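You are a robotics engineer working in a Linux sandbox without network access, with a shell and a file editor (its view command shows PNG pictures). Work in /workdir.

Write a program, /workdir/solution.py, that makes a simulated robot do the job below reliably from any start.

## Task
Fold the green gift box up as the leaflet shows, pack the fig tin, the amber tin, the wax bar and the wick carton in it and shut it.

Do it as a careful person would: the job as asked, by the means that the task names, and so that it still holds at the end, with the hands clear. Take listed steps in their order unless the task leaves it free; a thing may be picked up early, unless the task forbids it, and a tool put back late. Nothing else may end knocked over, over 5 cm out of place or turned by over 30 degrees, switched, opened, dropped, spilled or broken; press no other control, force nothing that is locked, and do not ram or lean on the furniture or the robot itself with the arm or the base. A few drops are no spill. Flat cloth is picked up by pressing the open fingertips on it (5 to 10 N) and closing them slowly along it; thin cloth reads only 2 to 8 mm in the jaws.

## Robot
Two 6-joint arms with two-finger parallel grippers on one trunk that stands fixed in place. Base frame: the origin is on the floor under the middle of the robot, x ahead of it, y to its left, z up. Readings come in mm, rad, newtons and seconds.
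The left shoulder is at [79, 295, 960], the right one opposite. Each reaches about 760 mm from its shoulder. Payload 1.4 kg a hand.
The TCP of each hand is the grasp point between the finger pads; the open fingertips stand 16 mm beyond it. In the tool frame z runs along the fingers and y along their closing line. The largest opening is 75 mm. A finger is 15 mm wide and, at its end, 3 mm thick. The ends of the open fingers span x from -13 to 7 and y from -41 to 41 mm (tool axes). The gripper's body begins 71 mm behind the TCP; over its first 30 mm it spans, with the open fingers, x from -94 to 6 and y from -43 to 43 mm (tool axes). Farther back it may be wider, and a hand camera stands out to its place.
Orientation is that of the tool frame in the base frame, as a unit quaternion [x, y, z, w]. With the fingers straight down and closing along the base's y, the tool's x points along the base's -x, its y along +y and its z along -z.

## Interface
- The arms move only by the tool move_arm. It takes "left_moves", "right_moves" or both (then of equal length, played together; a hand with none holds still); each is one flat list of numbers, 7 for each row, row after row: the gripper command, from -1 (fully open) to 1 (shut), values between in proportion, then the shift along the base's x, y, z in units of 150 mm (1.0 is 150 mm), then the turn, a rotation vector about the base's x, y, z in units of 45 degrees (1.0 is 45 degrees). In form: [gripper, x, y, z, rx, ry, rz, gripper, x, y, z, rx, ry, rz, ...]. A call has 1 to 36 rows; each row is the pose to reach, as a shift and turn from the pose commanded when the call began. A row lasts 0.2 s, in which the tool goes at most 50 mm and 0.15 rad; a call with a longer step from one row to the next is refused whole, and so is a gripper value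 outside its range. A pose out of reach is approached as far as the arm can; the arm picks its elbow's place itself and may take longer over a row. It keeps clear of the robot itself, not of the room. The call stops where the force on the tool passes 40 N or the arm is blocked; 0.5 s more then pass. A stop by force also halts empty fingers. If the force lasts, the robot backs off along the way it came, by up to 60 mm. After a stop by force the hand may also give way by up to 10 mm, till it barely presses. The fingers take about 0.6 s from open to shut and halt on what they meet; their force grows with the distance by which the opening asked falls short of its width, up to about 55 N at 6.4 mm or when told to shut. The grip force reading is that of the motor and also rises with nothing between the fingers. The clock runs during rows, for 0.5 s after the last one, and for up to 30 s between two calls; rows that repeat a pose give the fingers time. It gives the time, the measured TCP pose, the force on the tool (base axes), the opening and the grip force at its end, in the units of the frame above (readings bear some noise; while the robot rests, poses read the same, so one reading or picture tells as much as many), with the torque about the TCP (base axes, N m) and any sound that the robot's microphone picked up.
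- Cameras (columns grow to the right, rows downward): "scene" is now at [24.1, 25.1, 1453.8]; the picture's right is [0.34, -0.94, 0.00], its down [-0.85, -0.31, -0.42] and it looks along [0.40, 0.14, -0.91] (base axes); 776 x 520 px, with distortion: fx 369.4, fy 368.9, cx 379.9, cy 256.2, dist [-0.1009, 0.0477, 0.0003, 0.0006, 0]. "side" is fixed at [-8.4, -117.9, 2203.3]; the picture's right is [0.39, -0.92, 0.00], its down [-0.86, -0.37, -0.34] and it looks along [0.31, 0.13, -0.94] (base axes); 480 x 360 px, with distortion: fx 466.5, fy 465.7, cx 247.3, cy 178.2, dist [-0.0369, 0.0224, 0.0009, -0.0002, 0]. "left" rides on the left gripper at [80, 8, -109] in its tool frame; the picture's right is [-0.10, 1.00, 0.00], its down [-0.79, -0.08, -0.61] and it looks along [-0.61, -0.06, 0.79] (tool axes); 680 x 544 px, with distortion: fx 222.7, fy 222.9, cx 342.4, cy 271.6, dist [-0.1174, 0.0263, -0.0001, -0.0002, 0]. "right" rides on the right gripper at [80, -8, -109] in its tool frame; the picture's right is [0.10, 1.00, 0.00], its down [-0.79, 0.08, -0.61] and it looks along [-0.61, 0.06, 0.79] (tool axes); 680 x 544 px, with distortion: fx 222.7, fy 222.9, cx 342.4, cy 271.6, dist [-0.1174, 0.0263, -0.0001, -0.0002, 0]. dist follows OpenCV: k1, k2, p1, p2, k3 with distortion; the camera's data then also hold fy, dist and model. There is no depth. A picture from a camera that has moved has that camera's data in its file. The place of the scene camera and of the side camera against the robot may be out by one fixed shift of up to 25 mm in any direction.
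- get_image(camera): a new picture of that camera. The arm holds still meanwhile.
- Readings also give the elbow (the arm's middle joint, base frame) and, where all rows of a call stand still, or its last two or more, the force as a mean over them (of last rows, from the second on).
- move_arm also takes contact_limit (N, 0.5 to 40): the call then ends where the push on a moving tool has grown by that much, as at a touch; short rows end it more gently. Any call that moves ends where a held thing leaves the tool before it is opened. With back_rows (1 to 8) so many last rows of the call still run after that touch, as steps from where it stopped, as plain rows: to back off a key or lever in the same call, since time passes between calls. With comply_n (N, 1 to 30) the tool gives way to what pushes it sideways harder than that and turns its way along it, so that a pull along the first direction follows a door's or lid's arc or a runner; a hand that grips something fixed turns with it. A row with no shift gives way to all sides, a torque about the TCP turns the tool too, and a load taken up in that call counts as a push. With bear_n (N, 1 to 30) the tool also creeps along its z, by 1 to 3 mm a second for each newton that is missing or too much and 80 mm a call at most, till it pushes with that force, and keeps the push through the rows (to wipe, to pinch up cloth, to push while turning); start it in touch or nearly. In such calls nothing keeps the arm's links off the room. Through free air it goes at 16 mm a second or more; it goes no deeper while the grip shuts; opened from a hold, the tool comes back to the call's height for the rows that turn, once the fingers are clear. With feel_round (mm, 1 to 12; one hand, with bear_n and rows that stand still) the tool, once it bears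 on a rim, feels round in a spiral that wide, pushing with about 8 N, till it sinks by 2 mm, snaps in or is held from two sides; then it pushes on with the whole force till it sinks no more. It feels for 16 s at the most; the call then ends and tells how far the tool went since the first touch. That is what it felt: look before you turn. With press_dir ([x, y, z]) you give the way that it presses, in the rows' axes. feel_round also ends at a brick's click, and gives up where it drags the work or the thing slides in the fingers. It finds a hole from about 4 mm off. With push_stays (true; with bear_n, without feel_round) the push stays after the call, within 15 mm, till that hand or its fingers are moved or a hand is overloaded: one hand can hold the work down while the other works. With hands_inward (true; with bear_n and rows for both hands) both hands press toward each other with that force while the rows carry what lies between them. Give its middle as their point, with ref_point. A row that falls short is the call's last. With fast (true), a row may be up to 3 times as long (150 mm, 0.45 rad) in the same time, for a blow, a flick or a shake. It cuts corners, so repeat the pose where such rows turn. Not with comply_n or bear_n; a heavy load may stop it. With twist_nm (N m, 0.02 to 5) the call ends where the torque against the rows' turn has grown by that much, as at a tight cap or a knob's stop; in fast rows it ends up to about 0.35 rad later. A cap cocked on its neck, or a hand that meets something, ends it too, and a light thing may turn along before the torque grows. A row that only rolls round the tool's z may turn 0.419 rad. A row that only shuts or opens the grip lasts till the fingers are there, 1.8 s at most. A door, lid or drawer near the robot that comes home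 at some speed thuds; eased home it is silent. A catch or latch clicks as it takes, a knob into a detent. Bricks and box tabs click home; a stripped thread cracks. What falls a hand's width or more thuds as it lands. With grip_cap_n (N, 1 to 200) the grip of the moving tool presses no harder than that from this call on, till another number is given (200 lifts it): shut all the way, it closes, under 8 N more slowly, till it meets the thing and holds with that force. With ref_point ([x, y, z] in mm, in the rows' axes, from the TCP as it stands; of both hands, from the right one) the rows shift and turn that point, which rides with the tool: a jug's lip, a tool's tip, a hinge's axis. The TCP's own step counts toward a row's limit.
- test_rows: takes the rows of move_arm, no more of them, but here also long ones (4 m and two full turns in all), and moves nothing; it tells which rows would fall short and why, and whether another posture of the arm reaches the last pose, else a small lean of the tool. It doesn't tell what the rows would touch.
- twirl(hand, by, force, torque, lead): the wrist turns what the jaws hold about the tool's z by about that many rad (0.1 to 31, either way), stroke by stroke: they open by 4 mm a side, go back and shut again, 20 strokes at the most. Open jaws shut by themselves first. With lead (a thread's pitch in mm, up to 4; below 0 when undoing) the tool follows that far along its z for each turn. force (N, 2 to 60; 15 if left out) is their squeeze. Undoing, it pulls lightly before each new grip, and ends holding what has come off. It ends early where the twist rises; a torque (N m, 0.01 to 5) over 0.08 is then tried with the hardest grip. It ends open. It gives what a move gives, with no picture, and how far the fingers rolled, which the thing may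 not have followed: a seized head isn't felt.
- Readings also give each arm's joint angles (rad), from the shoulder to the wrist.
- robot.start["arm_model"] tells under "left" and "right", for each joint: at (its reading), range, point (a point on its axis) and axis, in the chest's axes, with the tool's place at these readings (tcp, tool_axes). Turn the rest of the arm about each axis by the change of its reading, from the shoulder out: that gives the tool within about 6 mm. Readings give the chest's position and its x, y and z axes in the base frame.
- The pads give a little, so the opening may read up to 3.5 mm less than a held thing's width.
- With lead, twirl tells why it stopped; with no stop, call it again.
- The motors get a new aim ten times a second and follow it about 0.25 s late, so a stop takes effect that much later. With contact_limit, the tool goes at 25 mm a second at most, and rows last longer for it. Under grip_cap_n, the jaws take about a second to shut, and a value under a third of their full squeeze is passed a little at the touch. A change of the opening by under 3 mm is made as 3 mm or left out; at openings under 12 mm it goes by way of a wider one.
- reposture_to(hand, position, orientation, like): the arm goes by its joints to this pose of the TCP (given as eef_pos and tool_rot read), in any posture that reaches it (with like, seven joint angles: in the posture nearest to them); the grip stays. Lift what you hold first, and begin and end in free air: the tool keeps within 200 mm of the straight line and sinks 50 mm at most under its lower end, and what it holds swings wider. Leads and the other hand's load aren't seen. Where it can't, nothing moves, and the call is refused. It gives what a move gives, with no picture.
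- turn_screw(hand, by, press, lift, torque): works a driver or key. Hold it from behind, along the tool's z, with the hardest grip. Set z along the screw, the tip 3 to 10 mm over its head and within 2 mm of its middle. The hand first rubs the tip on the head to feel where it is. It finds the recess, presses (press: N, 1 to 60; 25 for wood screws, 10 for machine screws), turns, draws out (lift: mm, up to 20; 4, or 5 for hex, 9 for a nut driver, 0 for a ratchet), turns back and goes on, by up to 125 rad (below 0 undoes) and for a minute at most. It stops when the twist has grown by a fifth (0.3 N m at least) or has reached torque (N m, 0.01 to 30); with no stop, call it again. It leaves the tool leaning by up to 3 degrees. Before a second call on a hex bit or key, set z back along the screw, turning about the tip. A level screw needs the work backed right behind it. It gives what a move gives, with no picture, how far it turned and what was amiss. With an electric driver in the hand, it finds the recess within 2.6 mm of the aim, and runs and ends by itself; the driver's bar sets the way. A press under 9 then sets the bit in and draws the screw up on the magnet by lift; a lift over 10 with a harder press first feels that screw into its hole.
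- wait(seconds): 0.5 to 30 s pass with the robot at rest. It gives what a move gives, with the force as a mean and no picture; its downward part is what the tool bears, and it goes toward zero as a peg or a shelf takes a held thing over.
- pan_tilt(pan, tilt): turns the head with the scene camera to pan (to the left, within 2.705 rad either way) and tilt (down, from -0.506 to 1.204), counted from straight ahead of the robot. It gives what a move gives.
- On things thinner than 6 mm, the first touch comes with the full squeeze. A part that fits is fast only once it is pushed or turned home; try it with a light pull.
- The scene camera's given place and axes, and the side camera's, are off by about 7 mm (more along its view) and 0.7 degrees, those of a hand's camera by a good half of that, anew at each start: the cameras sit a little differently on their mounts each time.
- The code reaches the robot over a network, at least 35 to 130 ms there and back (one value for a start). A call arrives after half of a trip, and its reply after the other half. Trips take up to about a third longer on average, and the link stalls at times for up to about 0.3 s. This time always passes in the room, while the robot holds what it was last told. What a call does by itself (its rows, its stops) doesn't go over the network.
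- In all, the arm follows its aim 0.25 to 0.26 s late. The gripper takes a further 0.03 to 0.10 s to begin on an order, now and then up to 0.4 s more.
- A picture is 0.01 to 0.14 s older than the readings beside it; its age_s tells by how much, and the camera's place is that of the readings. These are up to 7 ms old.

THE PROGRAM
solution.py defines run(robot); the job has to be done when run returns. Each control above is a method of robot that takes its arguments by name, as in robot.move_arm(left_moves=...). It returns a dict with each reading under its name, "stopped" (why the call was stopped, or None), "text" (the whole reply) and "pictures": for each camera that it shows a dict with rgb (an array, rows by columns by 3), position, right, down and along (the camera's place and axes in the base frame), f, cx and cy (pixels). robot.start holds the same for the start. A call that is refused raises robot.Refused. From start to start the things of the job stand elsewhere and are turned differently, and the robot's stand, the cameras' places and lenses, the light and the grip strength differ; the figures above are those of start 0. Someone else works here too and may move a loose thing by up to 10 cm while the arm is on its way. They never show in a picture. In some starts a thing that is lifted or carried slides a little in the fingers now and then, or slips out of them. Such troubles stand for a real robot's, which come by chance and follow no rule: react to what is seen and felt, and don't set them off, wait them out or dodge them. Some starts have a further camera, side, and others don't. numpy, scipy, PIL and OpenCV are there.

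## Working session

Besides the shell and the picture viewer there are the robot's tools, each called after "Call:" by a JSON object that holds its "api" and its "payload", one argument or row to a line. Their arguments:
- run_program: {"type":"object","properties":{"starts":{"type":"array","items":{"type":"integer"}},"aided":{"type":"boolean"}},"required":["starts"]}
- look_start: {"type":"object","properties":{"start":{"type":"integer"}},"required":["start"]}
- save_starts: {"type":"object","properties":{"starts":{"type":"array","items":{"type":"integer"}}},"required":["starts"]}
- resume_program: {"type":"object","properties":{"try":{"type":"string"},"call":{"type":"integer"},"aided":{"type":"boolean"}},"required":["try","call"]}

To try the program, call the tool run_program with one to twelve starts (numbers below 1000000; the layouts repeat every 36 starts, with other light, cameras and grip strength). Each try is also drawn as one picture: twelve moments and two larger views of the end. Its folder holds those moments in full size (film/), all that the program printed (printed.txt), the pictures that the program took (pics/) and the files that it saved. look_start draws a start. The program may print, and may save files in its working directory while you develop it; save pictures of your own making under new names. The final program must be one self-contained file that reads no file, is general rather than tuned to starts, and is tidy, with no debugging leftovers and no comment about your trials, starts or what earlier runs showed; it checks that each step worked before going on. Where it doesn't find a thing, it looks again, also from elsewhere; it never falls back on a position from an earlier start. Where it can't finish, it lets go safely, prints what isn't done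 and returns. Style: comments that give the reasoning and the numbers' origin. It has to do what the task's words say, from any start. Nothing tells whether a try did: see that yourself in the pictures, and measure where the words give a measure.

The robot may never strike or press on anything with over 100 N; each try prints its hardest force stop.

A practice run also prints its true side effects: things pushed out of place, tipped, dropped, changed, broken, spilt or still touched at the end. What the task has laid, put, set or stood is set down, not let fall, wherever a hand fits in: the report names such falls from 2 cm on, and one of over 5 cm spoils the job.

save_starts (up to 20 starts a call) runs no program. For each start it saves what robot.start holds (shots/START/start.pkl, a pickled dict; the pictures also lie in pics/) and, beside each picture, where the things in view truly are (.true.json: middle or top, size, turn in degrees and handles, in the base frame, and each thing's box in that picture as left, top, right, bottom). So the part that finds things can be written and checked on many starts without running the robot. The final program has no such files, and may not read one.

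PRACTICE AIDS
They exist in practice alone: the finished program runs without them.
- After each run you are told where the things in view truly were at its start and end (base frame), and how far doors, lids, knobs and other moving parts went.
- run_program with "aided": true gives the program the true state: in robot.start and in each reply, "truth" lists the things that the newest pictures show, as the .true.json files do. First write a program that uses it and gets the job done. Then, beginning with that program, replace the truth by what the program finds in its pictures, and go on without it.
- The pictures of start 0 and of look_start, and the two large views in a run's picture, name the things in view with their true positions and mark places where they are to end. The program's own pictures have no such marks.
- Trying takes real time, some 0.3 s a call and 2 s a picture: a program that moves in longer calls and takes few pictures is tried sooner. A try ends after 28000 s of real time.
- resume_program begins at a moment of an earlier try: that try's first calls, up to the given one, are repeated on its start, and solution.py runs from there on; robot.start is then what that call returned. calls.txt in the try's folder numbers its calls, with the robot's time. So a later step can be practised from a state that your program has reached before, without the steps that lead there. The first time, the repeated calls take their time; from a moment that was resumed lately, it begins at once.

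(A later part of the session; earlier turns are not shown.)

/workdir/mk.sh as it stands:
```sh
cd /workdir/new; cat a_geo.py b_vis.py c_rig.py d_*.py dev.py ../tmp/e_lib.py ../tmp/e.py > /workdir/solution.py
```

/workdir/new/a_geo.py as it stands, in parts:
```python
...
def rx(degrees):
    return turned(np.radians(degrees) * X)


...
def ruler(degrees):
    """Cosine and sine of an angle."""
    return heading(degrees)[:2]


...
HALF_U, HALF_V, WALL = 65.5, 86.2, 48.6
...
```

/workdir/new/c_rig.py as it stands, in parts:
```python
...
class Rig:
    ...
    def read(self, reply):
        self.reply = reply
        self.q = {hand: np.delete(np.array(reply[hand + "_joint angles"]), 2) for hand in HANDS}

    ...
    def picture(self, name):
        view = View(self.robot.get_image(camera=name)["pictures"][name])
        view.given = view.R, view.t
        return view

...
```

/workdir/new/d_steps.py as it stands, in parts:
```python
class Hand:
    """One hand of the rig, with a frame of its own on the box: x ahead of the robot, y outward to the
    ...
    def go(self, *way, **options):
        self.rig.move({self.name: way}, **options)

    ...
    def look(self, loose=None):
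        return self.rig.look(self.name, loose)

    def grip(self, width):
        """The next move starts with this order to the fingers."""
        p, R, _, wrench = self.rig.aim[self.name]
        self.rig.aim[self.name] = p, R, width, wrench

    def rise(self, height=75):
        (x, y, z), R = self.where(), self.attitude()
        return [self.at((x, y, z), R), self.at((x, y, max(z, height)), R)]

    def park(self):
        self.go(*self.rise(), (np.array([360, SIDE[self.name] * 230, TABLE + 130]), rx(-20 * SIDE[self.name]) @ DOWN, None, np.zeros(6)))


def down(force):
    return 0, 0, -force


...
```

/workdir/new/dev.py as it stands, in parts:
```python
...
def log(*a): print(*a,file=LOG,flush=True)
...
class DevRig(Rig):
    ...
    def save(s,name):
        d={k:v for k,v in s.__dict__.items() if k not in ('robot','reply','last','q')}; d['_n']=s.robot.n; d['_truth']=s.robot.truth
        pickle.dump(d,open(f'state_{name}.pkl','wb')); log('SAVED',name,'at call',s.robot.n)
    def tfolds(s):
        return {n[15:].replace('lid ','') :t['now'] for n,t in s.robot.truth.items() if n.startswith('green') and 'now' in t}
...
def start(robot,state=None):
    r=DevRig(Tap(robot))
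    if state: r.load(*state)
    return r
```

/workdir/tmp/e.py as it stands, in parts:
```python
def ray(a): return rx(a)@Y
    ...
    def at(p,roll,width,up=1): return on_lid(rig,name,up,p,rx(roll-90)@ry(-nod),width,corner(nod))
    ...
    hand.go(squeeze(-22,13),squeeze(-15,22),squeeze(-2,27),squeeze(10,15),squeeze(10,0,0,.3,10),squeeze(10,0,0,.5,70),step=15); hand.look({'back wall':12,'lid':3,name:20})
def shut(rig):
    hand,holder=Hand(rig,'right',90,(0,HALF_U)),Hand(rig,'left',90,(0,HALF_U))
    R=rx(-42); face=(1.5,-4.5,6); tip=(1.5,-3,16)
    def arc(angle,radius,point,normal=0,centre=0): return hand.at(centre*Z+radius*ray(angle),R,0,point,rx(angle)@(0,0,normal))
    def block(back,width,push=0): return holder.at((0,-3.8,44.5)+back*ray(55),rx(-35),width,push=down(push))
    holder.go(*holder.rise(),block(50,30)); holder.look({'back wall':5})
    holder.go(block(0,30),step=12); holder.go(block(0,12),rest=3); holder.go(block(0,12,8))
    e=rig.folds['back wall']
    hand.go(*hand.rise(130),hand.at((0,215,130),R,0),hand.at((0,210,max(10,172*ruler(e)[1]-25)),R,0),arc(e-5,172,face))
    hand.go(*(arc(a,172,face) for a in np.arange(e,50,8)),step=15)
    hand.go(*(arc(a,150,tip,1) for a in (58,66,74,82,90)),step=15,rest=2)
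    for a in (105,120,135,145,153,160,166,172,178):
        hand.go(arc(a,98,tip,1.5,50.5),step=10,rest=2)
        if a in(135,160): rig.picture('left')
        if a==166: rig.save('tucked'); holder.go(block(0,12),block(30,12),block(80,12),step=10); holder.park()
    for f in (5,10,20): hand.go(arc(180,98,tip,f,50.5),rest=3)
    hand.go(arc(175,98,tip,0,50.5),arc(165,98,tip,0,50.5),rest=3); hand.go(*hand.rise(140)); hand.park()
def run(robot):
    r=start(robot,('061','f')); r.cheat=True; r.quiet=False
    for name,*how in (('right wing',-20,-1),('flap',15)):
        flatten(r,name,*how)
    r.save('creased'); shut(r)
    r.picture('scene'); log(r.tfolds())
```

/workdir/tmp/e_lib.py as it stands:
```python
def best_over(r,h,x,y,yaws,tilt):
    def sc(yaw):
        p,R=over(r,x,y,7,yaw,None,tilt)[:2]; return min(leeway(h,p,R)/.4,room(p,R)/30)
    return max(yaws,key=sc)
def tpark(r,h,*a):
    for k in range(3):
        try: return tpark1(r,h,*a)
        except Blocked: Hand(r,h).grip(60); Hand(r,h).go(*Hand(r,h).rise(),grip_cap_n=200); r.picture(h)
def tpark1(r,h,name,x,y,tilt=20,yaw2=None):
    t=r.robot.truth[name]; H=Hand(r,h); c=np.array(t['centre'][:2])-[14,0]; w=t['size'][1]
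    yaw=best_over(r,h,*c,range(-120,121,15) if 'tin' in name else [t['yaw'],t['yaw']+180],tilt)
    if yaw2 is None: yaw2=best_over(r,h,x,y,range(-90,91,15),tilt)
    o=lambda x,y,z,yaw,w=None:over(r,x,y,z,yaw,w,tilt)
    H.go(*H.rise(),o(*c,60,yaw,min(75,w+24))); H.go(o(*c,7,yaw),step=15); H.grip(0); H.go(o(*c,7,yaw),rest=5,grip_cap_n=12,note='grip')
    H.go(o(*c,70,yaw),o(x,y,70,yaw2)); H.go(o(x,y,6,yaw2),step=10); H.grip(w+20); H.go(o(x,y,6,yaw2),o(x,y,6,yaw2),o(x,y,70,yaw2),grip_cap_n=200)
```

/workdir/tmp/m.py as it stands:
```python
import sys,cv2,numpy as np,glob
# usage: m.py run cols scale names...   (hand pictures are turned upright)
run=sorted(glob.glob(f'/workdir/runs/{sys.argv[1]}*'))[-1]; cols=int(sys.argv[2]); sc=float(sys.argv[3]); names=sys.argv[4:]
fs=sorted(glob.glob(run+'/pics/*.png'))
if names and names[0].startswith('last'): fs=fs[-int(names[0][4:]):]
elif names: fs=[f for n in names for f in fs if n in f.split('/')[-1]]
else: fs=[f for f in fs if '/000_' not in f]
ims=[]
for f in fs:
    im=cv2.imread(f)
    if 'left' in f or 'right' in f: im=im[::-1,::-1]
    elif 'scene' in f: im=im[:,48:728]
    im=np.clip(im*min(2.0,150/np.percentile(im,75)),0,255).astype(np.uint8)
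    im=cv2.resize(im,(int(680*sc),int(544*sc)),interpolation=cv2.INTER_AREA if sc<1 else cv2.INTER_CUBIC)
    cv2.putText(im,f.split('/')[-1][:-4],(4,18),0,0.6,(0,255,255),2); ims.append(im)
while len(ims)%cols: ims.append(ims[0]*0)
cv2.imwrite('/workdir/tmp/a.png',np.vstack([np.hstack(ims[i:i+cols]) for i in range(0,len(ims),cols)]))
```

Call:
{"api": "resume_program", "payload": {
  "try": "061_start13",
  "call": 307,
  "aided": true
}}

```text
start 13: the program ran to its end; ended at 685 s after 56 calls; force stops 0; side effects: none; picture: runs/062_start13/film.png
truly, at the start (base frame, mm): green gift box middle [398.0, -27.0, 741.0], turned -88.0 degrees; fig tin middle [269.0, -210.0, 749.0], turned -6.0 degrees; green gift box inside top [400.0, -27.0, 742.0], turned -88.0 degrees; amber tin middle [400.0, -235.0, 749.0], turned 120.0 degrees; wax bar middle [327.0, 194.0, 749.0], turned -88.0 degrees; wick carton middle [246.0, 240.0, 749.0], turned -96.0 degrees; green gift box right side middle [403.0, -138.0, 741.0], turned to -0.0 degrees (shut 90.0, open 0.0); green gift box right front ear middle [311.0, -141.0, 741.0], turned to -0.0 degrees (shut 90.0, open 0.0); green gift box left side middle [394.0, 83.0, 741.0], turned to -0.0 degrees (shut 90.0, open 0.0); green gift box left front ear middle [302.0, 80.0, 741.0], turned to -0.0 degrees (shut 90.0, open 0.0); green gift box right back ear middle [492.0, -134.0, 741.0], turned to 0.0 degrees (shut 90.0, open 0.0); green gift box front wall middle [308.0, -31.0, 741.0], turned to -0.0 degrees (shut 90.0, open 0.0); green gift box left back ear middle [483.0, 87.0, 741.0], turned to 0.0 degrees (shut 90.0, open 0.0); green gift box wall top middle [281.0, -32.0, 741.0], turned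 to -0.0 degrees (shut 90.0, open 0.0); green gift box inner wall middle [254.0, -33.0, 741.0], turned to -0.0 degrees (shut 90.0, open 0.0); green gift box back wall middle [488.0, -24.0, 741.0], turned to -0.0 degrees (shut 90.0, open 0.0)
truly, at the end (base frame, mm): green gift box middle [377.0, 72.0, 741.0], turned -178.0 degrees; fig tin middle [578.0, -306.0, 749.0], turned -156.0 degrees; green gift box inside top [377.0, 70.0, 742.0], turned -178.0 degrees; amber tin middle [639.0, -252.0, 749.0], turned 136.0 degrees; wax bar middle [344.0, 374.0, 749.0], turned 90.0 degrees; wick carton middle [284.0, 451.0, 749.0], turned -106.0 degrees; green gift box wall top middle [375.0, 135.0, 790.0], turned to 89.5 degrees (shut 90.0, open 0.0); green gift box front wall middle [375.0, 138.0, 766.0], turned to 89.4 degrees (shut 90.0, open 0.0); green gift box inner wall middle [375.0, 132.0, 766.0], turned to 89.6 degrees (shut 90.0, open 0.0); green gift box lid flap middle [378.0, 30.0, 888.0], turned to 97.2 degrees (shut 90.0, open 0.0); green gift box right side middle [291.0, 69.0, 766.0], turned to 91.5 degrees (shut 90.0, open 0.0); green gift box left side middle [463.0, 75.0, 766.0], turned to 89.7 degrees (shut 90.0, open 0.0); green gift box lid middle [379.0, -6.0, 838.0], turned to 55.0 degrees (shut 90.0, open 0.0); green gift box right lid wing middle [299.0, 10.0, 836.0], turned to 96.4 degrees (shut 90.0, open 0.0); green gift box left lid wing middle [459.0, 15.0, 836.0], turned to 94.6 degrees (shut 90.0, open 0.0); green gift box back wall middle [379.0, -9.0, 760.0], turned to 51.7 degrees (shut 90.0, open 0.0)
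truly, parts that move: green gift box right side turns from 90 (shut) to 0 (open) degrees: -0 at the start, -0 to 91.5 on the way, 91.5 at the end; green gift box right front ear turns from 90 (shut) to 0 (open) degrees: -0 at the start, -0 to 89.6 on the way, 89.6 at the end; green gift box left side turns from 90 (shut) to 0 (open) degrees: -0 at the start, -0 to 89.7 on the way, 89.7 at the end; green gift box left front ear turns from 90 (shut) to 0 (open) degrees: -0 at the start, -0 to -0 on the way, -0 at the end; green gift box right back ear turns from 90 (shut) to 0 (open) degrees: 0 at the start, 0 to 90.5 on the way, 89.9 at the end; green gift box front wall turns from 90 (shut) to 0 (open) degrees: -0 at the start, -0 to 90.2 on the way, 89.4 at the end; green gift box left back ear turns from 90 (shut) to 0 (open) degrees: 0 at the start, 0 to 90.6 on the way, 88.5 at the end; green gift box wall top turns from 90 (shut) to 0 (open) degrees: -0 at the start, -0 to 90.5 on the way, 89.5 at the end
```

```bash
cd /workdir; ./L 0 170
```

```text
308  r [169 -73 113] is [170 -76 111] F [-2 2 0] w75.0 g0  
   look 309 right  292/421 moved [0.4 1.6 -0.0] box [372 24] -88.4 off [-12.0 -0.1 -1.0] 0.6 bw=20~1(21) l=2~1(-0) rw=87~1(87)
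310  r [188 -73 7] is [190 -74 3] F [-1 -0 2] w75.0 g0  BOX[384 19 764 -89 21]
311  r [188 -73 3] is [191 -77 1] F [-1 -3 25] w74.7 g0  
312  r [188 -67 7] is [191 -69 6] F [0 -1 21] w63.8 g0  
313  r [188 -62 13] is [191 -64 12] F [2 -2 17] w60.4 g0  rw=89
314  r [188 -56 16] is [192 -57 14] F [-0 -4 14] w49.0 g0  rw=109
315  r [188 -49 13] is [192 -52 13] F [0 -5 14] w37.0 g0  rw=126
316  r [188 -46 9] is [190 -51 9] F [1 0 13] w27.9 g0  rw=143
317  r [188 -47 4] is [190 -53 3] F [-0 1 17] w24.5 g0  rw=168
318  r [188 -47 1] is [189 -53 4] F [2 0 23] w25.1 g0  rw=172
319  r [173 -64 93] is [173 -64 90] F [-1 2 -2] w56.0 g0  rw=97 BOX[383 24 741 -89 0]
   look 320 right  258/406 moved [0.1 -0.6 -0.3] box [372 24] -88.4 off [-11.0 -0.1 -1.1] 0.6 bw=20~1(21) l=1~1(-0) rw=96~1(97)
321  r [208 -6 120] is [209 -7 117] F [1 -2 -1] w73.5 g0  
   look 322 right  314/372 moved [-2.0 0.8 0.1] box [372 24] -88.4 off [-10.7 -0.4 -1.1] 0.6 bw=22~1(21) l=-2~1(-0) f=88~1(86)
323  r [228 -6 8] is [227 -6 4] F [-1 1 2] w73.5 g0  BOX[383 19 764 -89 20]
324  r [228 -6 3] is [228 -7 0] F [-1 2 20] w73.3 g0  
325  r [222 -6 7] is [220 -8 4] F [2 -1 20] w64.0 g0  bw=20
326  r [217 -6 13] is [214 -7 12] F [2 -2 19] w60.6 g0  f=89
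327  r [211 -6 15] is [206 -7 15] F [2 -2 18] w50.2 g0  f=108
328  r [205 -6 13] is [201 -7 13] F [4 -2 16] w36.7 g0  f=127
329  r [202 -6 8] is [201 -7 9] F [-2 1 15] w27.0 g0  f=146
330  r [202 -6 3] is [203 -7 3] F [-1 1 15] w23.6 g0  f=171
331  r [202 -6 1] is [204 -7 4] F [-0 -0 21] w23.9 g0  
332  r [204 -6 98] is [203 -8 94] F [1 1 -2] w56.4 g0  f=97 BOX[383 23 741 -89 0]
   look 333 right  328/402 moved [0.5 0.5 0.3] box [372 24] -88.4 off [-10.8 0.6 -1.0] 0.6 bw=22~1(21) l=-2~1(-0) f=99~1(97)
SAVED creased at call 333
334  l [-90 0 85] is [-90 2 82] F [-2 -2 2] w31.5 g0  
   look 335 left  237/346 moved [-0.6 2.8 1.2] box [372 23] -88.4 off [-10.9 0.3 -1.0] 0.6 bw=21~0(21)
336  l [-62 0 44] is [-62 -3 42] F [-1 -1 1] w31.5 g0  
337  l [-62 0 44] is [-62 -3 42] F [-1 0 2] w12.5 g6  
338  l [-62 0 44] is [-62 -3 40] F [-0 -3 9] w12.5 g5  
339  r [228 -0 36] is [227 -5 31] F [2 3 -2] w0.0 g44  
340  r [184 -0 111] is [184 -1 107] F [1 -1 -2] w0.0 g45  l=2
341  r [68 0 148] is [67 -3 147] F [2 -4 1] w0.0 g44  bw=84 l=7
342  r [42 -0 143] is [42 -4 141] F [3 -4 0] w0.0 g44  bw=90 l=12 BOX[383 23 743 -89 1]
    STOP 343 row 5 (left hand): the held thing left the tool; the comman
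344  r [19 0 133] is [16 -1 134] F [4 -5 0] w0.0 g45  l=24 BOX[383 23 751 -89 8]
345  r [-2 -0 118] is [-3 -1 118] F [3 -4 2] w0.0 g44  l=42
347  r [-13 0 105] is [-13 -2 105] F [3 -2 3] w0.0 g44  l=54
348  r [-20 0 93] is [-18 -1 94] F [4 -4 2] w0.0 g45  l=64
349  r [-24 0 82] is [-23 -2 83] F [3 -2 4] w0.0 g44  f=106 l=72
351  r [-27 -0 72] is [-25 -1 72] F [2 -1 3] w0.0 g45  f=108 l=81
SAVED tucked at call 351
    STOP 352 row 9 (left hand): the held thing left the tool; the comman
353  l [-108 -0 110] is [-109 -1 109] F [1 0 -1] w10.8 g0  bw=86 f=97 l=74 BOX[379 65 741 -89 0]
354  l [-201 -8 116] is [-204 -10 117] F [0 2 -2] w10.8 g0  
355  r [-29 0 62] is [-31 -2 64] F [0 1 3] w0.0 g45  l=82
356  r [-30 0 52] is [-32 -1 52] F [1 -2 3] w0.0 g44  bw=88 l=93
357  r [-30 0 48] is [-32 -2 49] F [0 -0 7] w0.0 g44  l=95
358  r [-30 0 48] is [-32 -2 47] F [-0 2 10] w0.0 g45  bw=90 f=100 l=93
359  r [-30 0 48] is [-33 -5 45] F [-0 2 18] w0.0 g44  
360  r [-27 0 74] is [-27 -4 78] F [-0 -1 -2] w0.0 g44  bw=85 f=97 l=70 BOX[377 67 741 -89 0]
361  r [-27 -4 140] is [-25 -6 139] F [1 -1 -2] w0.0 g44  bw=68 l=56 lbe=88 BOX[377 72 741 -88 0]
362  r [247 -20 116] is [250 -21 117] F [-1 3 0] w0.0 g44  bw=52
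{'right side': 91.5, 'right front ear': 89.6, 'left side': 89.7, 'left front ear': 89.6, 'right back ear': 89.9, 'front wall': 89.4, 'left back ear': 88.5, 'wall top': 89
```

```bash
cd /workdir; python3 tmp/m.py 062 3 0.7 last3; grep -n -i -E "click|heard" runs/062*/calls.txt | tail -5; tail -5 runs/062*/calls.txt | cut -c1-200; ls runs/062*/film
```

```text
359 679.0 s move_arm
360 681.2 s move_arm
361 682.6 s move_arm
362 685.3 s move_arm
363 685.4 s get_image
00_521s.png
01_549s.png
02_549s.png
03_578s.png
04_609s.png
05_609s.png
06_643s.png
07_643s.png
08_677s.png
09_685s.png
10_685s.png
11_685s.png
```

View /workdir/tmp/a.png

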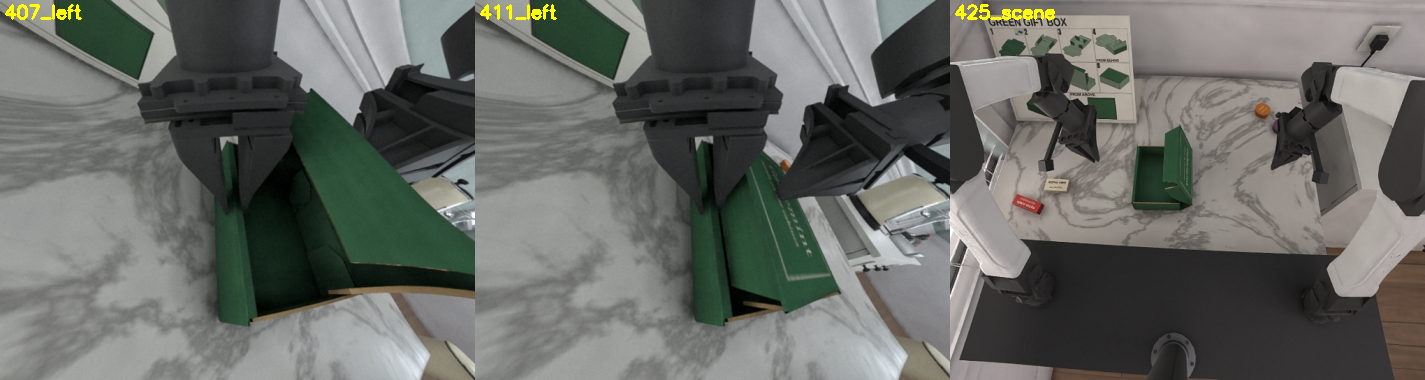

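View /workdir/runs/062_start13/film.png

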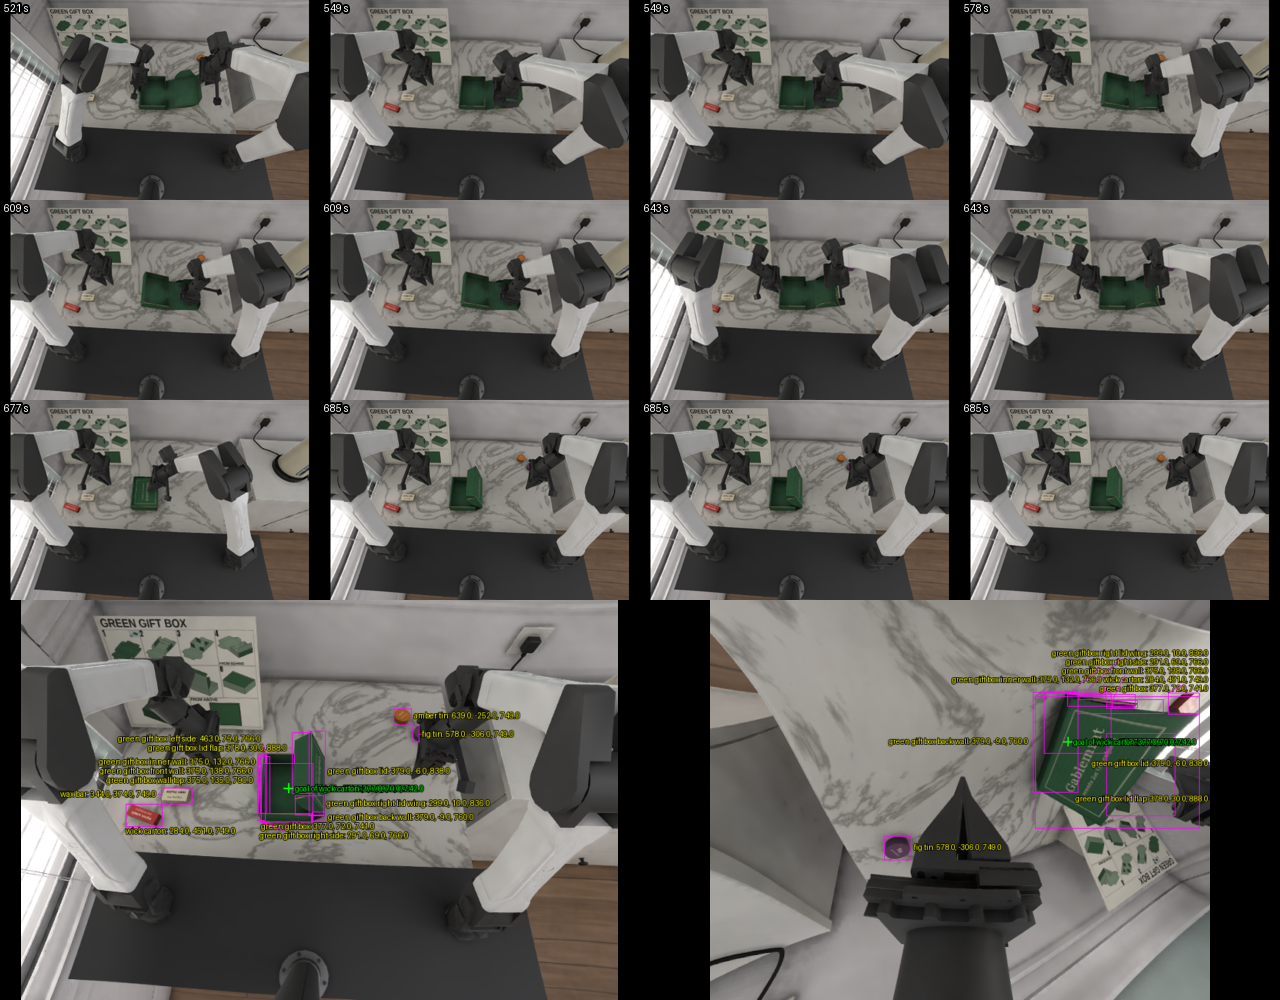

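```bash
cd /workdir; cp tmp/e.py tmp/e_lid.py; python3 - <<'EOF'
s=open('tmp/e.py').read()
s=s[:s.index('def shut')]+'''def run(robot):
    rig=r=start(robot,('062','tucked')); r.cheat=True; r.quiet=False
    hand,holder=Hand(rig,'right',90,(0,HALF_U)),Hand(rig,'left',90,(0,HALF_U))
    R=rx(-42); tip=(1.5,-3,16)
    def arc(angle,radius,point,normal=0,centre=0): return hand.at(centre*Z+radius*ray(angle),R,0,point,rx(angle)@(0,0,normal))
    def block(back,width,push=0,z=0): return holder.at((0,-3.8,44.5+z)+back*ray(55),rx(-35),width,push=down(push))
    def tell():
        t=r.tfolds(); log('     ',[t[n] for n in ('back wall','lid','flap','left wing','right wing','front wall','inner wall')], r.reply.get('heard'))
    holder.go(block(0,18),rest=3); holder.go(block(5,18,z=10),block(20,18,z=30),block(60,18,z=50),step=8); tell(); holder.park()
    for a,l in ((170,108),(173,115),(175,117),(177,117),(178,117),(179,117),(180,117),(181,117),(182,117)):
        hand.go(arc(a,l,tip,1.5,50.5),step=10,rest=3); tell()
    r.picture('scene')
    for f in (10,20,30): hand.go(arc(182,117,tip,f,50.5),rest=4); tell()
    r.picture('right')
    hand.go(arc(175,117,tip,0,50.5),arc(165,117,tip,0,50.5),rest=3); tell()
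'''
open('tmp/e.py','w').write(s)
EOF
sh mk.sh
```

```text
(no output)
```

Call:
{"api": "resume_program", "payload": {
  "try": "062_start13",
  "call": 351,
  "aided": true
}}

```text
start 13: the program ran to its end; ended at 694 s after 18 calls; force stops 0; side effects: gift lid is still touched; picture: runs/063_start13/film.png
truly, at the start (base frame, mm): green gift box middle [398.0, -27.0, 741.0], turned -88.0 degrees; fig tin middle [269.0, -210.0, 749.0], turned -6.0 degrees; green gift box inside top [400.0, -27.0, 742.0], turned -88.0 degrees; amber tin middle [400.0, -235.0, 749.0], turned 120.0 degrees; wax bar middle [327.0, 194.0, 749.0], turned -88.0 degrees; wick carton middle [246.0, 240.0, 749.0], turned -96.0 degrees; green gift box right side middle [403.0, -138.0, 741.0], turned to -0.0 degrees (shut 90.0, open 0.0); green gift box right front ear middle [311.0, -141.0, 741.0], turned to -0.0 degrees (shut 90.0, open 0.0); green gift box left side middle [394.0, 83.0, 741.0], turned to -0.0 degrees (shut 90.0, open 0.0); green gift box left front ear middle [302.0, 80.0, 741.0], turned to -0.0 degrees (shut 90.0, open 0.0); green gift box right back ear middle [492.0, -134.0, 741.0], turned to 0.0 degrees (shut 90.0, open 0.0); green gift box front wall middle [308.0, -31.0, 741.0], turned to -0.0 degrees (shut 90.0, open 0.0); green gift box left back ear middle [483.0, 87.0, 741.0], turned to 0.0 degrees (shut 90.0, open 0.0); green gift box wall top middle [281.0, -32.0, 741.0], turned to -0.0 degrees (shut 90.0, open 0.0); green gift box inner wall middle [254.0, -33.0, 741.0], turned to -0.0 degrees (shut 90.0, open 0.0); green gift box back wall middle [488.0, -24.0, 741.0], turned to -0.0 degrees (shut 90.0, open 0.0)
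truly, at the end (base frame, mm): green gift box middle [390.0, 60.0, 741.0], turned -178.0 degrees; fig tin middle [578.0, -306.0, 749.0], turned -156.0 degrees; green gift box inside top [390.0, 59.0, 742.0], turned -178.0 degrees; amber tin middle [639.0, -252.0, 749.0], turned 136.0 degrees; wax bar middle [344.0, 374.0, 749.0], turned 90.0 degrees; wick carton middle [284.0, 451.0, 749.0], turned -106.0 degrees; green gift box lid middle [391.0, 47.0, 818.0], turned to 65.5 degrees (shut 90.0, open 0.0); green gift box lid flap middle [388.0, 108.0, 827.0], turned to 96.5 degrees (shut 90.0, open 0.0); green gift box right lid wing middle [310.0, 55.0, 803.0], turned to 96.6 degrees (shut 90.0, open 0.0); green gift box wall top middle [388.0, 123.0, 790.0], turned to 93.3 degrees (shut 90.0, open 0.0); green gift box left lid wing middle [471.0, 61.0, 803.0], turned to 95.1 degrees (shut 90.0, open 0.0); green gift box inner wall middle [388.0, 120.0, 766.0], turned to 85.9 degrees (shut 90.0, open 0.0); green gift box front wall middle [388.0, 126.0, 766.0], turned to 89.4 degrees (shut 90.0, open 0.0); green gift box back wall middle [393.0, -6.0, 766.0], turned to 87.4 degrees (shut 90.0, open 0.0); green gift box right side middle [305.0, 57.0, 766.0], turned to 91.5 degrees (shut 90.0, open 0.0); green gift box right back ear middle [334.0, -5.0, 765.0], turned to 89.7 degrees (shut 90.0, open 0.0)
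truly, parts that move: green gift box right side turns from 90 (shut) to 0 (open) degrees: -0 at the start, -0 to 91.5 on the way, 91.5 at the end; green gift box right front ear turns from 90 (shut) to 0 (open) degrees: -0 at the start, -0 to -0 on the way, -0 at the end; green gift box left side turns from 90 (shut) to 0 (open) degrees: -0 at the start, -0 to 89.2 on the way, 89.2 at the end; green gift box left front ear turns from 90 (shut) to 0 (open) degrees: -0 at the start, -0 to -0 on the way, -0 at the end; green gift box right back ear turns from 90 (shut) to 0 (open) degrees: 0 at the start, 0 to 90.2 on the way, 89.7 at the end; green gift box front wall turns from 90 (shut) to 0 (open) degrees: -0 at the start, -0 to 90.2 on the way, 89.4 at the end; green gift box left back ear turns from 90 (shut) to 0 (open) degrees: 0 at the start, 0 to 90.1 on the way, 90.1 at the end; green gift box wall top turns from 90 (shut) to 0 (open) degrees: -0 at the start, -0 to 93.3 on the way, 93.3 at the end
```

```bash
cd /workdir; ./L 0 170
```

```text
352  l [-62 0 44] is [-64 7 40] F [-2 -0 -4] w17.7 g0  f=105 l=64 BOX[391 25 749 -89 7]
353  l [-96 -0 144] is [-94 11 143] F [1 -0 -2] w17.7 g0  f=97 BOX[390 36 741 -88 0]
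      [90.5, 64.4, 97.3, 95.2, 96.7, 89.4, 89.4] None
354  l [-201 -8 116] is [-197 1 118] F [0 3 1] w17.7 g0  
355  r [-39 0 67] is [-39 1 83] F [3 -3 2] w0.0 g44  l=71 BOX[389 39 741 -88 0]
      [90.5, 70.6, 97.2, 95.2, 96.7, 89.4, 89.4] None
356  r [-46 0 63] is [-50 3 82] F [2 -2 3] w0.0 g44  BOX[390 50 741 -88 0]
      [90.5, 70.6, 97.2, 95.2, 96.7, 89.4, 89.4] None
357  r [-49 0 59] is [-52 3 82] F [4 -4 5] w0.0 g44  BOX[391 52 741 -88 0]
      [90.5, 70.6, 97.1, 95.2, 96.7, 89.4, 89.4] None
358  r [-49 0 55] is [-54 4 81] F [3 -1 6] w0.0 g45  BOX[392 55 741 -88 0]
      [90.5, 70.6, 97.0, 95.2, 96.7, 89.4, 89.4] None
359  r [-49 -0 53] is [-56 5 82] F [3 -0 6] w0.0 g44  
      [90.5, 70.6, 96.9, 95.2, 96.7, 89.4, 89.4] None
360  r [-49 -0 51] is [-56 5 82] F [3 0 7] w0.0 g44  
      [90.5, 70.6, 96.9, 95.2, 96.7, 89.4, 89.4] None
361  r [-49 0 48] is [-57 5 81] F [3 -1 7] w0.0 g44  BOX[393 57 741 -88 0]
      [90.5, 70.6, 96.9, 95.2, 96.7, 89.4, 89.4] None
362  r [-49 -0 46] is [-58 5 81] F [3 1 8] w0.0 g45  
      [90.5, 70.6, 96.9, 95.2, 96.7, 89.4, 89.4] None
363  r [-49 -0 44] is [-58 5 81] F [3 -0 8] w0.0 g44  BOX[393 59 741 -88 0]
      [90.5, 70.6, 96.9, 95.2, 96.7, 89.4, 89.4] None
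365  r [-49 -0 44] is [-57 4 79] F [1 3 14] w0.0 g44  
      [90.5, 70.6, 96.9, 95.2, 96.7, 89.4, 89.4] None
366  r [-49 -0 44] is [-53 1 74] F [3 0 22] w0.0 g44  bw=86 f=91 l=76
      [85.8, 75.8, 91.0, 95.2, 96.7, 89.4, 89.2] None
367  r [-49 -0 44] is [-52 -3 66] F [2 2 29] w0.0 g44  iw=87 wt=93
      [85.8, 76.0, 91.0, 95.1, 96.6, 89.4, 86.6] None
369  r [-45 0 79] is [-49 -1 94] F [0 0 -2] w0.0 g44  bw=87 f=96 l=66 BOX[390 60 741 -88 0]
      [87.4, 65.5, 96.5, 95.1, 96.6, 89.4, 85.9] None
```

```bash
cd /workdir; python3 - <<'EOF'
s=open('tmp/e_lid.py').read()
s=s[:s.index('def shut')]+'''def shut(rig):
    r=rig; hand,holder=Hand(rig,'right',90,(0,HALF_U)),Hand(rig,'left',90,(0,HALF_U))
    R=rx(-42); face=(1.5,-4.5,6); tip=(1.5,-3,16)
    def arc(angle,radius,point,normal=0,centre=0): return hand.at(centre*Z+radius*ray(angle),R,0,point,rx(angle)@(0,0,normal))
    def block(back,width,push=0): return holder.at((0,-3.8,44.5)+back*ray(55),rx(-35),width,push=down(push))
    def tell():
        t=r.tfolds(); log('     ',[t[n] for n in ('back wall','lid','flap','left wing','right wing','front wall','inner wall')], r.reply.get('heard'))
    holder.go(*holder.rise(),block(50,30)); holder.look({'back wall':5})
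    holder.go(block(0,30),step=12); holder.go(block(0,14),rest=3); holder.go(block(0,14,8))
    e=rig.folds['back wall']
    hand.go(*hand.rise(130),hand.at((0,215,130),R,0),hand.at((0,210,max(10,172*ruler(e)[1]-25)),R,0),arc(e-5,172,face))
    hand.go(*(arc(a,172,face) for a in np.arange(e,50,8)),step=15)
    hand.go(*(arc(a,150,tip,1) for a in (58,66,74,82,90)),step=15,rest=2)
    hand.go(*(arc(a,98,tip,1.5,50.5) for a in (105,120,135,145,153,160,166,170)),step=10,rest=2); r.quiet=False
    holder.go(block(0,20),rest=3); holder.go(block(30,20),block(80,20),step=10); holder.park(); rig.save('tucked')
    for a,l in ((173,105),(175,110),(177,112),(178,112),(179,112),(180,112),(181,112),(182,112)):
        hand.go(arc(a,l,tip,1.5,50.5),step=10,rest=3); tell()
    r.picture('scene')
    for f in (10,20,30): hand.go(arc(182,112,tip,f,50.5),rest=4); tell()
    r.picture('right')
    hand.go(arc(175,112,tip,0,50.5),arc(165,112,tip,0,50.5),rest=3); tell()
def run(robot):
    r=start(robot,('062','creased')); r.cheat=True; r.quiet=True; shut(r)
'''
open('tmp/e.py','w').write(s)
EOF
sh mk.sh
```

```text
(no output)
```

Call:
{"api": "resume_program", "payload": {
  "try": "062_start13",
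  "call": 333,
  "aided": true
}}

```text
start 13: the program ran to its end; ended at 685 s after 26 calls; force stops 0; side effects: none; picture: runs/064_start13/film.png
truly, at the start (base frame, mm): green gift box middle [398.0, -27.0, 741.0], turned -88.0 degrees; fig tin middle [269.0, -210.0, 749.0], turned -6.0 degrees; green gift box inside top [400.0, -27.0, 742.0], turned -88.0 degrees; amber tin middle [400.0, -235.0, 749.0], turned 120.0 degrees; wax bar middle [327.0, 194.0, 749.0], turned -88.0 degrees; wick carton middle [246.0, 240.0, 749.0], turned -96.0 degrees; green gift box right side middle [403.0, -138.0, 741.0], turned to -0.0 degrees (shut 90.0, open 0.0); green gift box right front ear middle [311.0, -141.0, 741.0], turned to -0.0 degrees (shut 90.0, open 0.0); green gift box left side middle [394.0, 83.0, 741.0], turned to -0.0 degrees (shut 90.0, open 0.0); green gift box left front ear middle [302.0, 80.0, 741.0], turned to -0.0 degrees (shut 90.0, open 0.0); green gift box right back ear middle [492.0, -134.0, 741.0], turned to 0.0 degrees (shut 90.0, open 0.0); green gift box front wall middle [308.0, -31.0, 741.0], turned to -0.0 degrees (shut 90.0, open 0.0); green gift box left back ear middle [483.0, 87.0, 741.0], turned to 0.0 degrees (shut 90.0, open 0.0); green gift box wall top middle [281.0, -32.0, 741.0], turned to -0.0 degrees (shut 90.0, open 0.0); green gift box inner wall middle [254.0, -33.0, 741.0], turned to -0.0 degrees (shut 90.0, open 0.0); green gift box back wall middle [488.0, -24.0, 741.0], turned to -0.0 degrees (shut 90.0, open 0.0)
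truly, at the end (base frame, mm): green gift box middle [362.0, 239.0, 741.0], turned -177.0 degrees; fig tin middle [578.0, -306.0, 749.0], turned -156.0 degrees; green gift box inside top [362.0, 237.0, 742.0], turned -177.0 degrees; amber tin middle [639.0, -252.0, 749.0], turned 136.0 degrees; wax bar middle [344.0, 374.0, 749.0], turned 90.0 degrees; wick carton middle [284.0, 451.0, 749.0], turned -106.0 degrees; green gift box lid middle [369.0, 89.0, 812.0], turned to -0.1 degrees (shut 90.0, open 0.0); green gift box lid flap middle [370.0, 57.0, 864.0], turned to 97.5 degrees (shut 90.0, open 0.0); green gift box left lid wing middle [449.0, 102.0, 827.0], turned to 95.3 degrees (shut 90.0, open 0.0); green gift box right lid wing middle [288.0, 94.0, 827.0], turned to 96.7 degrees (shut 90.0, open 0.0); green gift box wall top middle [359.0, 302.0, 790.0], turned to 88.8 degrees (shut 90.0, open 0.0); green gift box back wall middle [366.0, 154.0, 757.0], turned to 39.8 degrees (shut 90.0, open 0.0); green gift box left back ear middle [425.0, 179.0, 766.0], turned to 90.4 degrees (shut 90.0, open 0.0); green gift box inner wall middle [359.0, 298.0, 766.0], turned to 90.4 degrees (shut 90.0, open 0.0); green gift box left side middle [448.0, 243.0, 766.0], turned to 89.2 degrees (shut 90.0, open 0.0); green gift box front wall middle [359.0, 304.0, 766.0], turned to 89.4 degrees (shut 90.0, open 0.0)
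truly, parts that move: green gift box right side turns from 90 (shut) to 0 (open) degrees: -0 at the start, -0 to 91.5 on the way, 91.4 at the end; green gift box right front ear turns from 90 (shut) to 0 (open) degrees: -0 at the start, -0 to -0 on the way, -0 at the end; green gift box left side turns from 90 (shut) to 0 (open) degrees: -0 at the start, -0 to 89.2 on the way, 89.2 at the end; green gift box left front ear turns from 90 (shut) to 0 (open) degrees: -0 at the start, -0 to -0 on the way, -0 at the end; green gift box right back ear turns from 90 (shut) to 0 (open) degrees: 0 at the start, 0 to 116.7 on the way, 90.6 at the end; green gift box front wall turns from 90 (shut) to 0 (open) degrees: -0 at the start, -0 to 90.5 on the way, 89.4 at the end; green gift box left back ear turns from 90 (shut) to 0 (open) degrees: 0 at the start, 0 to 116.3 on the way, 90.4 at the end; green gift box wall top turns from 90 (shut) to 0 (open) degrees: -0 at the start, -0 to 89.9 on the way, 88.8 at the end
```

```bash
cd /workdir; ./L 0 170
```

```text
   look 335 left  241/345 moved [-0.6 2.4 0.9] box [372 23] -88.4 off [-11.0 0.4 -1.0] 0.6 bw=21~0(21)
343  l [-62 0 44] is [-90 -3 17] F [-5 2 -10] w20.5 g4 ['the left forearm leant on something, up to 6 N'] bw=91 l=-4 lbe=116 lw=99 rbe=117 BOX[386 57 795 -88 55]
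344  l [-108 -0 110] is [-114 -0 107] F [-2 -0 -2] w19.8 g0  bw=47 l=1 lbe=91 lw=95 rbe=91 BOX[362 192 741 -83 0]
345  l [-201 -8 116] is [-200 -7 115] F [-1 2 -2] w19.8 g0  
SAVED tucked at call 345
346  r [-36 -0 61] is [-31 -3 52] F [3 -3 2] w0.0 g45  BOX[362 200 741 -83 0]
      [46.8, 0.8, 97.7, 95.3, 96.7, 89.4, 90.4] None
347  r [-42 -0 58] is [-37 -4 50] F [3 -3 2] w0.0 g44  bw=46 BOX[360 209 741 -83 0]
      [45.6, 0.8, 97.7, 95.3, 96.7, 89.4, 90.4] None
348  r [-44 -0 54] is [-38 -4 46] F [3 -4 2] w0.0 g45  bw=44 BOX[360 214 741 -83 0]
      [44.0, 0.6, 97.7, 95.3, 96.7, 89.4, 90.4] None
349  r [-44 -0 52] is [-39 -4 44] F [3 -3 2] w0.0 g45  BOX[360 217 741 -83 0]
      [42.9, 0.4, 97.7, 95.3, 96.7, 89.4, 90.4] None
350  r [-44 -0 50] is [-39 -3 42] F [2 -3 2] w0.0 g45  bw=42 BOX[359 219 741 -82 0]
      [42.3, 0.3, 97.7, 95.3, 96.7, 89.4, 90.4] None
351  r [-44 -0 48] is [-40 -2 42] F [0 0 1] w0.0 g45  
      [42.1, 0.3, 97.6, 95.3, 96.7, 89.4, 90.4] None
352  r [-44 -0 47] is [-40 -1 41] F [2 -2 2] w0.0 g44  BOX[359 221 741 -82 0]
      [41.7, 0.3, 97.6, 95.3, 96.7, 89.4, 90.4] None
353  r [-44 -0 45] is [-40 -2 39] F [0 1 2] w0.0 g45  BOX[359 223 741 -82 0]
      [41.0, 0.2, 97.6, 95.3, 96.7, 89.4, 90.4] None
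355  r [-44 -0 45] is [-20 -19 3] F [0 -1 3] w0.0 g44  bw=37 BOX[362 237 752 -87 10]
      [37.3, -0.3, 97.6, 95.3, 96.7, 89.4, 90.4] None
356  r [-44 -0 45] is [-18 -21 0] F [-0 -0 11] w0.0 g44  BOX[362 239 741 -87 0]
      [38.6, -0.1, 97.5, 95.3, 96.7, 89.4, 90.4] None
357  r [-44 -0 45] is [-18 -24 -2] F [-0 0 21] w0.0 g44  
      [38.6, -0.1, 97.5, 95.3, 96.7, 89.4, 90.4] None
359  r [-40 -0 77] is [-37 -1 71] F [-1 -0 -2] w0.0 g45  bw=40
      [39.8, -0.1, 97.5, 95.3, 96.7, 89.4, 90.4] None
```

```bash
cd /workdir; python3 - <<'EOF'
s=open('tmp/e_lid.py').read()
s=s[:s.index('def shut')]+'''def clamp(rig):
    hand=Hand(rig,'left',90,(0,HALF_U)); R=rx(0)
    hand.go(*hand.rise(),hand.at((0,-3,80),R,36)); hand.look()
    hand.go(hand.at((0,-3,22),R),step=15); hand.grip(0); hand.go(hand.at((0,-3,22),R),rest=3)
    return hand
def unclamp(h):
    h.grip(24); h.go(h.at((0,-3,22),rx(0)),rest=3); h.go(h.at((0,-3,58),rx(0)),h.at((0,40,80),rx(-15)),step=20); h.park()
def shut(rig):
    r=rig; hand=Hand(rig,'right',90,(0,HALF_U))
    def tell():
        t=r.tfolds(); log('     ',[t[n] for n in ('back wall','lid','flap','left wing','right wing','front wall','inner wall')], r.reply.get('heard'))
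    def lift(angle,radius,depth,width=55,force=0): return hand.at(radius*ray(angle),rx(-42),width,(1.5,width/2,16-depth),force*ray(angle+90))
    def corner_(phi,d,inward,force=2):
        tilt=np.clip(phi-135,-42,0); w=min(68,d/ruler(180+tilt-phi)[1]); d=w*ruler(180+tilt-phi)[1]
        return hand.at(49.3*Z+(124-inward)*ray(phi)+(d-1)*ray(phi+90),rx(tilt),w,(1.5,-w/2,16),force*ray(phi+90))
    def press(phi,a,force,w): return hand.at(50.5*Z+a*ray(phi),rx(-15),w,(1.5,w/2,16),force*ray(phi+90))
    holder=clamp(rig); e=rig.folds['back wall']
    hand.go(*hand.rise(130),hand.at((0,215,130),rx(-42),55),lift(e-6,200,14),lift(e-6,172,14))
    hand.go(*(lift(a,172,14) for a in np.arange(e,50,8)),step=15)
    hand.go(*(lift(a,158,0,55,1) for a in (58,66,74,82,90)),step=15,rest=2)
    hand.go(corner_(98,30,-18),corner_(100,14,0),corner_(102,14,9),step=8,rest=3); tell(); rig.picture('right')
    unclamp(holder); tell(); rig.save('held')
    for p in ((115,14,9),(130,14,9),(145,18,8),(155,20,8),(163,20,8),(168,20,7),(172,20,6)):
        hand.go(corner_(*p),step=8,rest=2); tell()
        if p[0] in (130,163): rig.picture('right')
    rig.save('tucked')
    hand.go(press(174,58,3,60),press(176,85,2,30),press(177,110,2,0),step=6,rest=3); tell()
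    for a in (178,179,180,181,182): hand.go(press(a,112,1.5,0),rest=3); tell()
    r.picture('scene')
    for f in (10,25): hand.go(press(182,112,f,0),rest=4); tell()
    r.picture('right')
    hand.go(press(175,112,0,0),press(165,112,0,0),rest=3); tell()
def run(robot):
    r=start(robot,('061','f')); r.cheat=True; r.quiet=False; shut(r)
'''
open('tmp/e.py','w').write(s)
EOF
sh mk.sh; ./D 2>&1 | tail -3
```

```text
  File "<string>", line 52, in shut
  File "<string>", line 42, in tell
KeyError: 'back wall'
```

Call:
{"api": "resume_program", "payload": {
  "try": "061_start13",
  "call": 307,
  "aided": true
}}

```text
start 13: the program ran to its end; ended at 642 s after 32 calls; force stops 0; side effects: gift lid is still touched; gift flap is still touched; gift left dust is still touched; gift does not stay where it was left; picture: runs/065_start13/film.png
truly, at the start (base frame, mm): green gift box middle [398.0, -27.0, 741.0], turned -88.0 degrees; fig tin middle [269.0, -210.0, 749.0], turned -6.0 degrees; green gift box inside top [400.0, -27.0, 742.0], turned -88.0 degrees; amber tin middle [400.0, -235.0, 749.0], turned 120.0 degrees; wax bar middle [327.0, 194.0, 749.0], turned -88.0 degrees; wick carton middle [246.0, 240.0, 749.0], turned -96.0 degrees; green gift box right side middle [403.0, -138.0, 741.0], turned to -0.0 degrees (shut 90.0, open 0.0); green gift box right front ear middle [311.0, -141.0, 741.0], turned to -0.0 degrees (shut 90.0, open 0.0); green gift box left side middle [394.0, 83.0, 741.0], turned to -0.0 degrees (shut 90.0, open 0.0); green gift box left front ear middle [302.0, 80.0, 741.0], turned to -0.0 degrees (shut 90.0, open 0.0); green gift box right back ear middle [492.0, -134.0, 741.0], turned to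 0.0 degrees (shut 90.0, open 0.0); green gift box front wall middle [308.0, -31.0, 741.0], turned to -0.0 degrees (shut 90.0, open 0.0); green gift box left back ear middle [483.0, 87.0, 741.0], turned to 0.0 degrees (shut 90.0, open 0.0); green gift box wall top middle [281.0, -32.0, 741.0], turned to -0.0 degrees (shut 90.0, open 0.0); green gift box inner wall middle [254.0, -33.0, 741.0], turned to -0.0 degrees (shut 90.0, open 0.0); green gift box back wall middle [488.0, -24.0, 741.0], turned to -0.0 degrees (shut 90.0, open 0.0)
truly, at the end (base frame, mm): green gift box middle [378.0, 184.0, 754.0], turned -178.0 degrees; fig tin middle [578.0, -306.0, 749.0], turned -156.0 degrees; green gift box inside top [379.0, 183.0, 755.0], turned -178.0 degrees; amber tin middle [639.0, -252.0, 749.0], turned 136.0 degrees; wax bar middle [344.0, 374.0, 749.0], turned 90.0 degrees; wick carton middle [284.0, 451.0, 749.0], turned -106.0 degrees; green gift box lid middle [386.0, 59.0, 828.0], turned to 42.5 degrees (shut 90.0, open 0.0); green gift box lid flap middle [388.0, 49.0, 868.0], turned to 172.0 degrees (shut 90.0, open 0.0); green gift box wall top middle [379.0, 241.0, 810.0], turned to 88.5 degrees (shut 90.0, open 0.0); green gift box back wall middle [381.0, 98.0, 757.0], turned to 37.2 degrees (shut 90.0, open 0.0); green gift box left lid wing middle [467.0, 78.0, 832.0], turned to 90.6 degrees (shut 90.0, open 0.0); green gift box inner wall middle [378.0, 240.0, 786.0], turned to 90.7 degrees (shut 90.0, open 0.0); green gift box right lid wing middle [302.0, 72.0, 840.0], turned to 84.3 degrees (shut 90.0, open 0.0); green gift box front wall middle [378.0, 246.0, 787.0], turned to 89.4 degrees (shut 90.0, open 0.0); green gift box right front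 ear middle [322.0, 242.0, 788.0], turned to 89.6 degrees (shut 90.0, open 0.0); green gift box right back ear middle [322.0, 117.0, 771.0], turned to 89.8 degrees (shut 90.0, open 0.0)
truly, parts that move: green gift box right side turns from 90 (shut) to 0 (open) degrees: -0 at the start, -0 to 91.5 on the way, 91.5 at the end; green gift box right front ear turns from 90 (shut) to 0 (open) degrees: -0 at the start, -0 to 89.6 on the way, 89.6 at the end; green gift box left side turns from 90 (shut) to 0 (open) degrees: -0 at the start, -0 to 89.2 on the way, 89.2 at the end; green gift box left front ear turns from 90 (shut) to 0 (open) degrees: -0 at the start, -0 to -0 on the way, -0 at the end; green gift box right back ear turns from 90 (shut) to 0 (open) degrees: 0 at the start, 0 to 90.2 on the way, 89.8 at the end; green gift box front wall turns from 90 (shut) to 0 (open) degrees: -0 at the start, -0 to 90 on the way, 89.4 at the end; green gift box left back ear turns from 90 (shut) to 0 (open) degrees: 0 at the start, 0 to 90.1 on the way, 90.1 at the end; green gift box wall top turns from 90 (shut) to 0 (open) degrees: -0 at the start, -0 to 89.5 on the way, 88.5 at the end
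```

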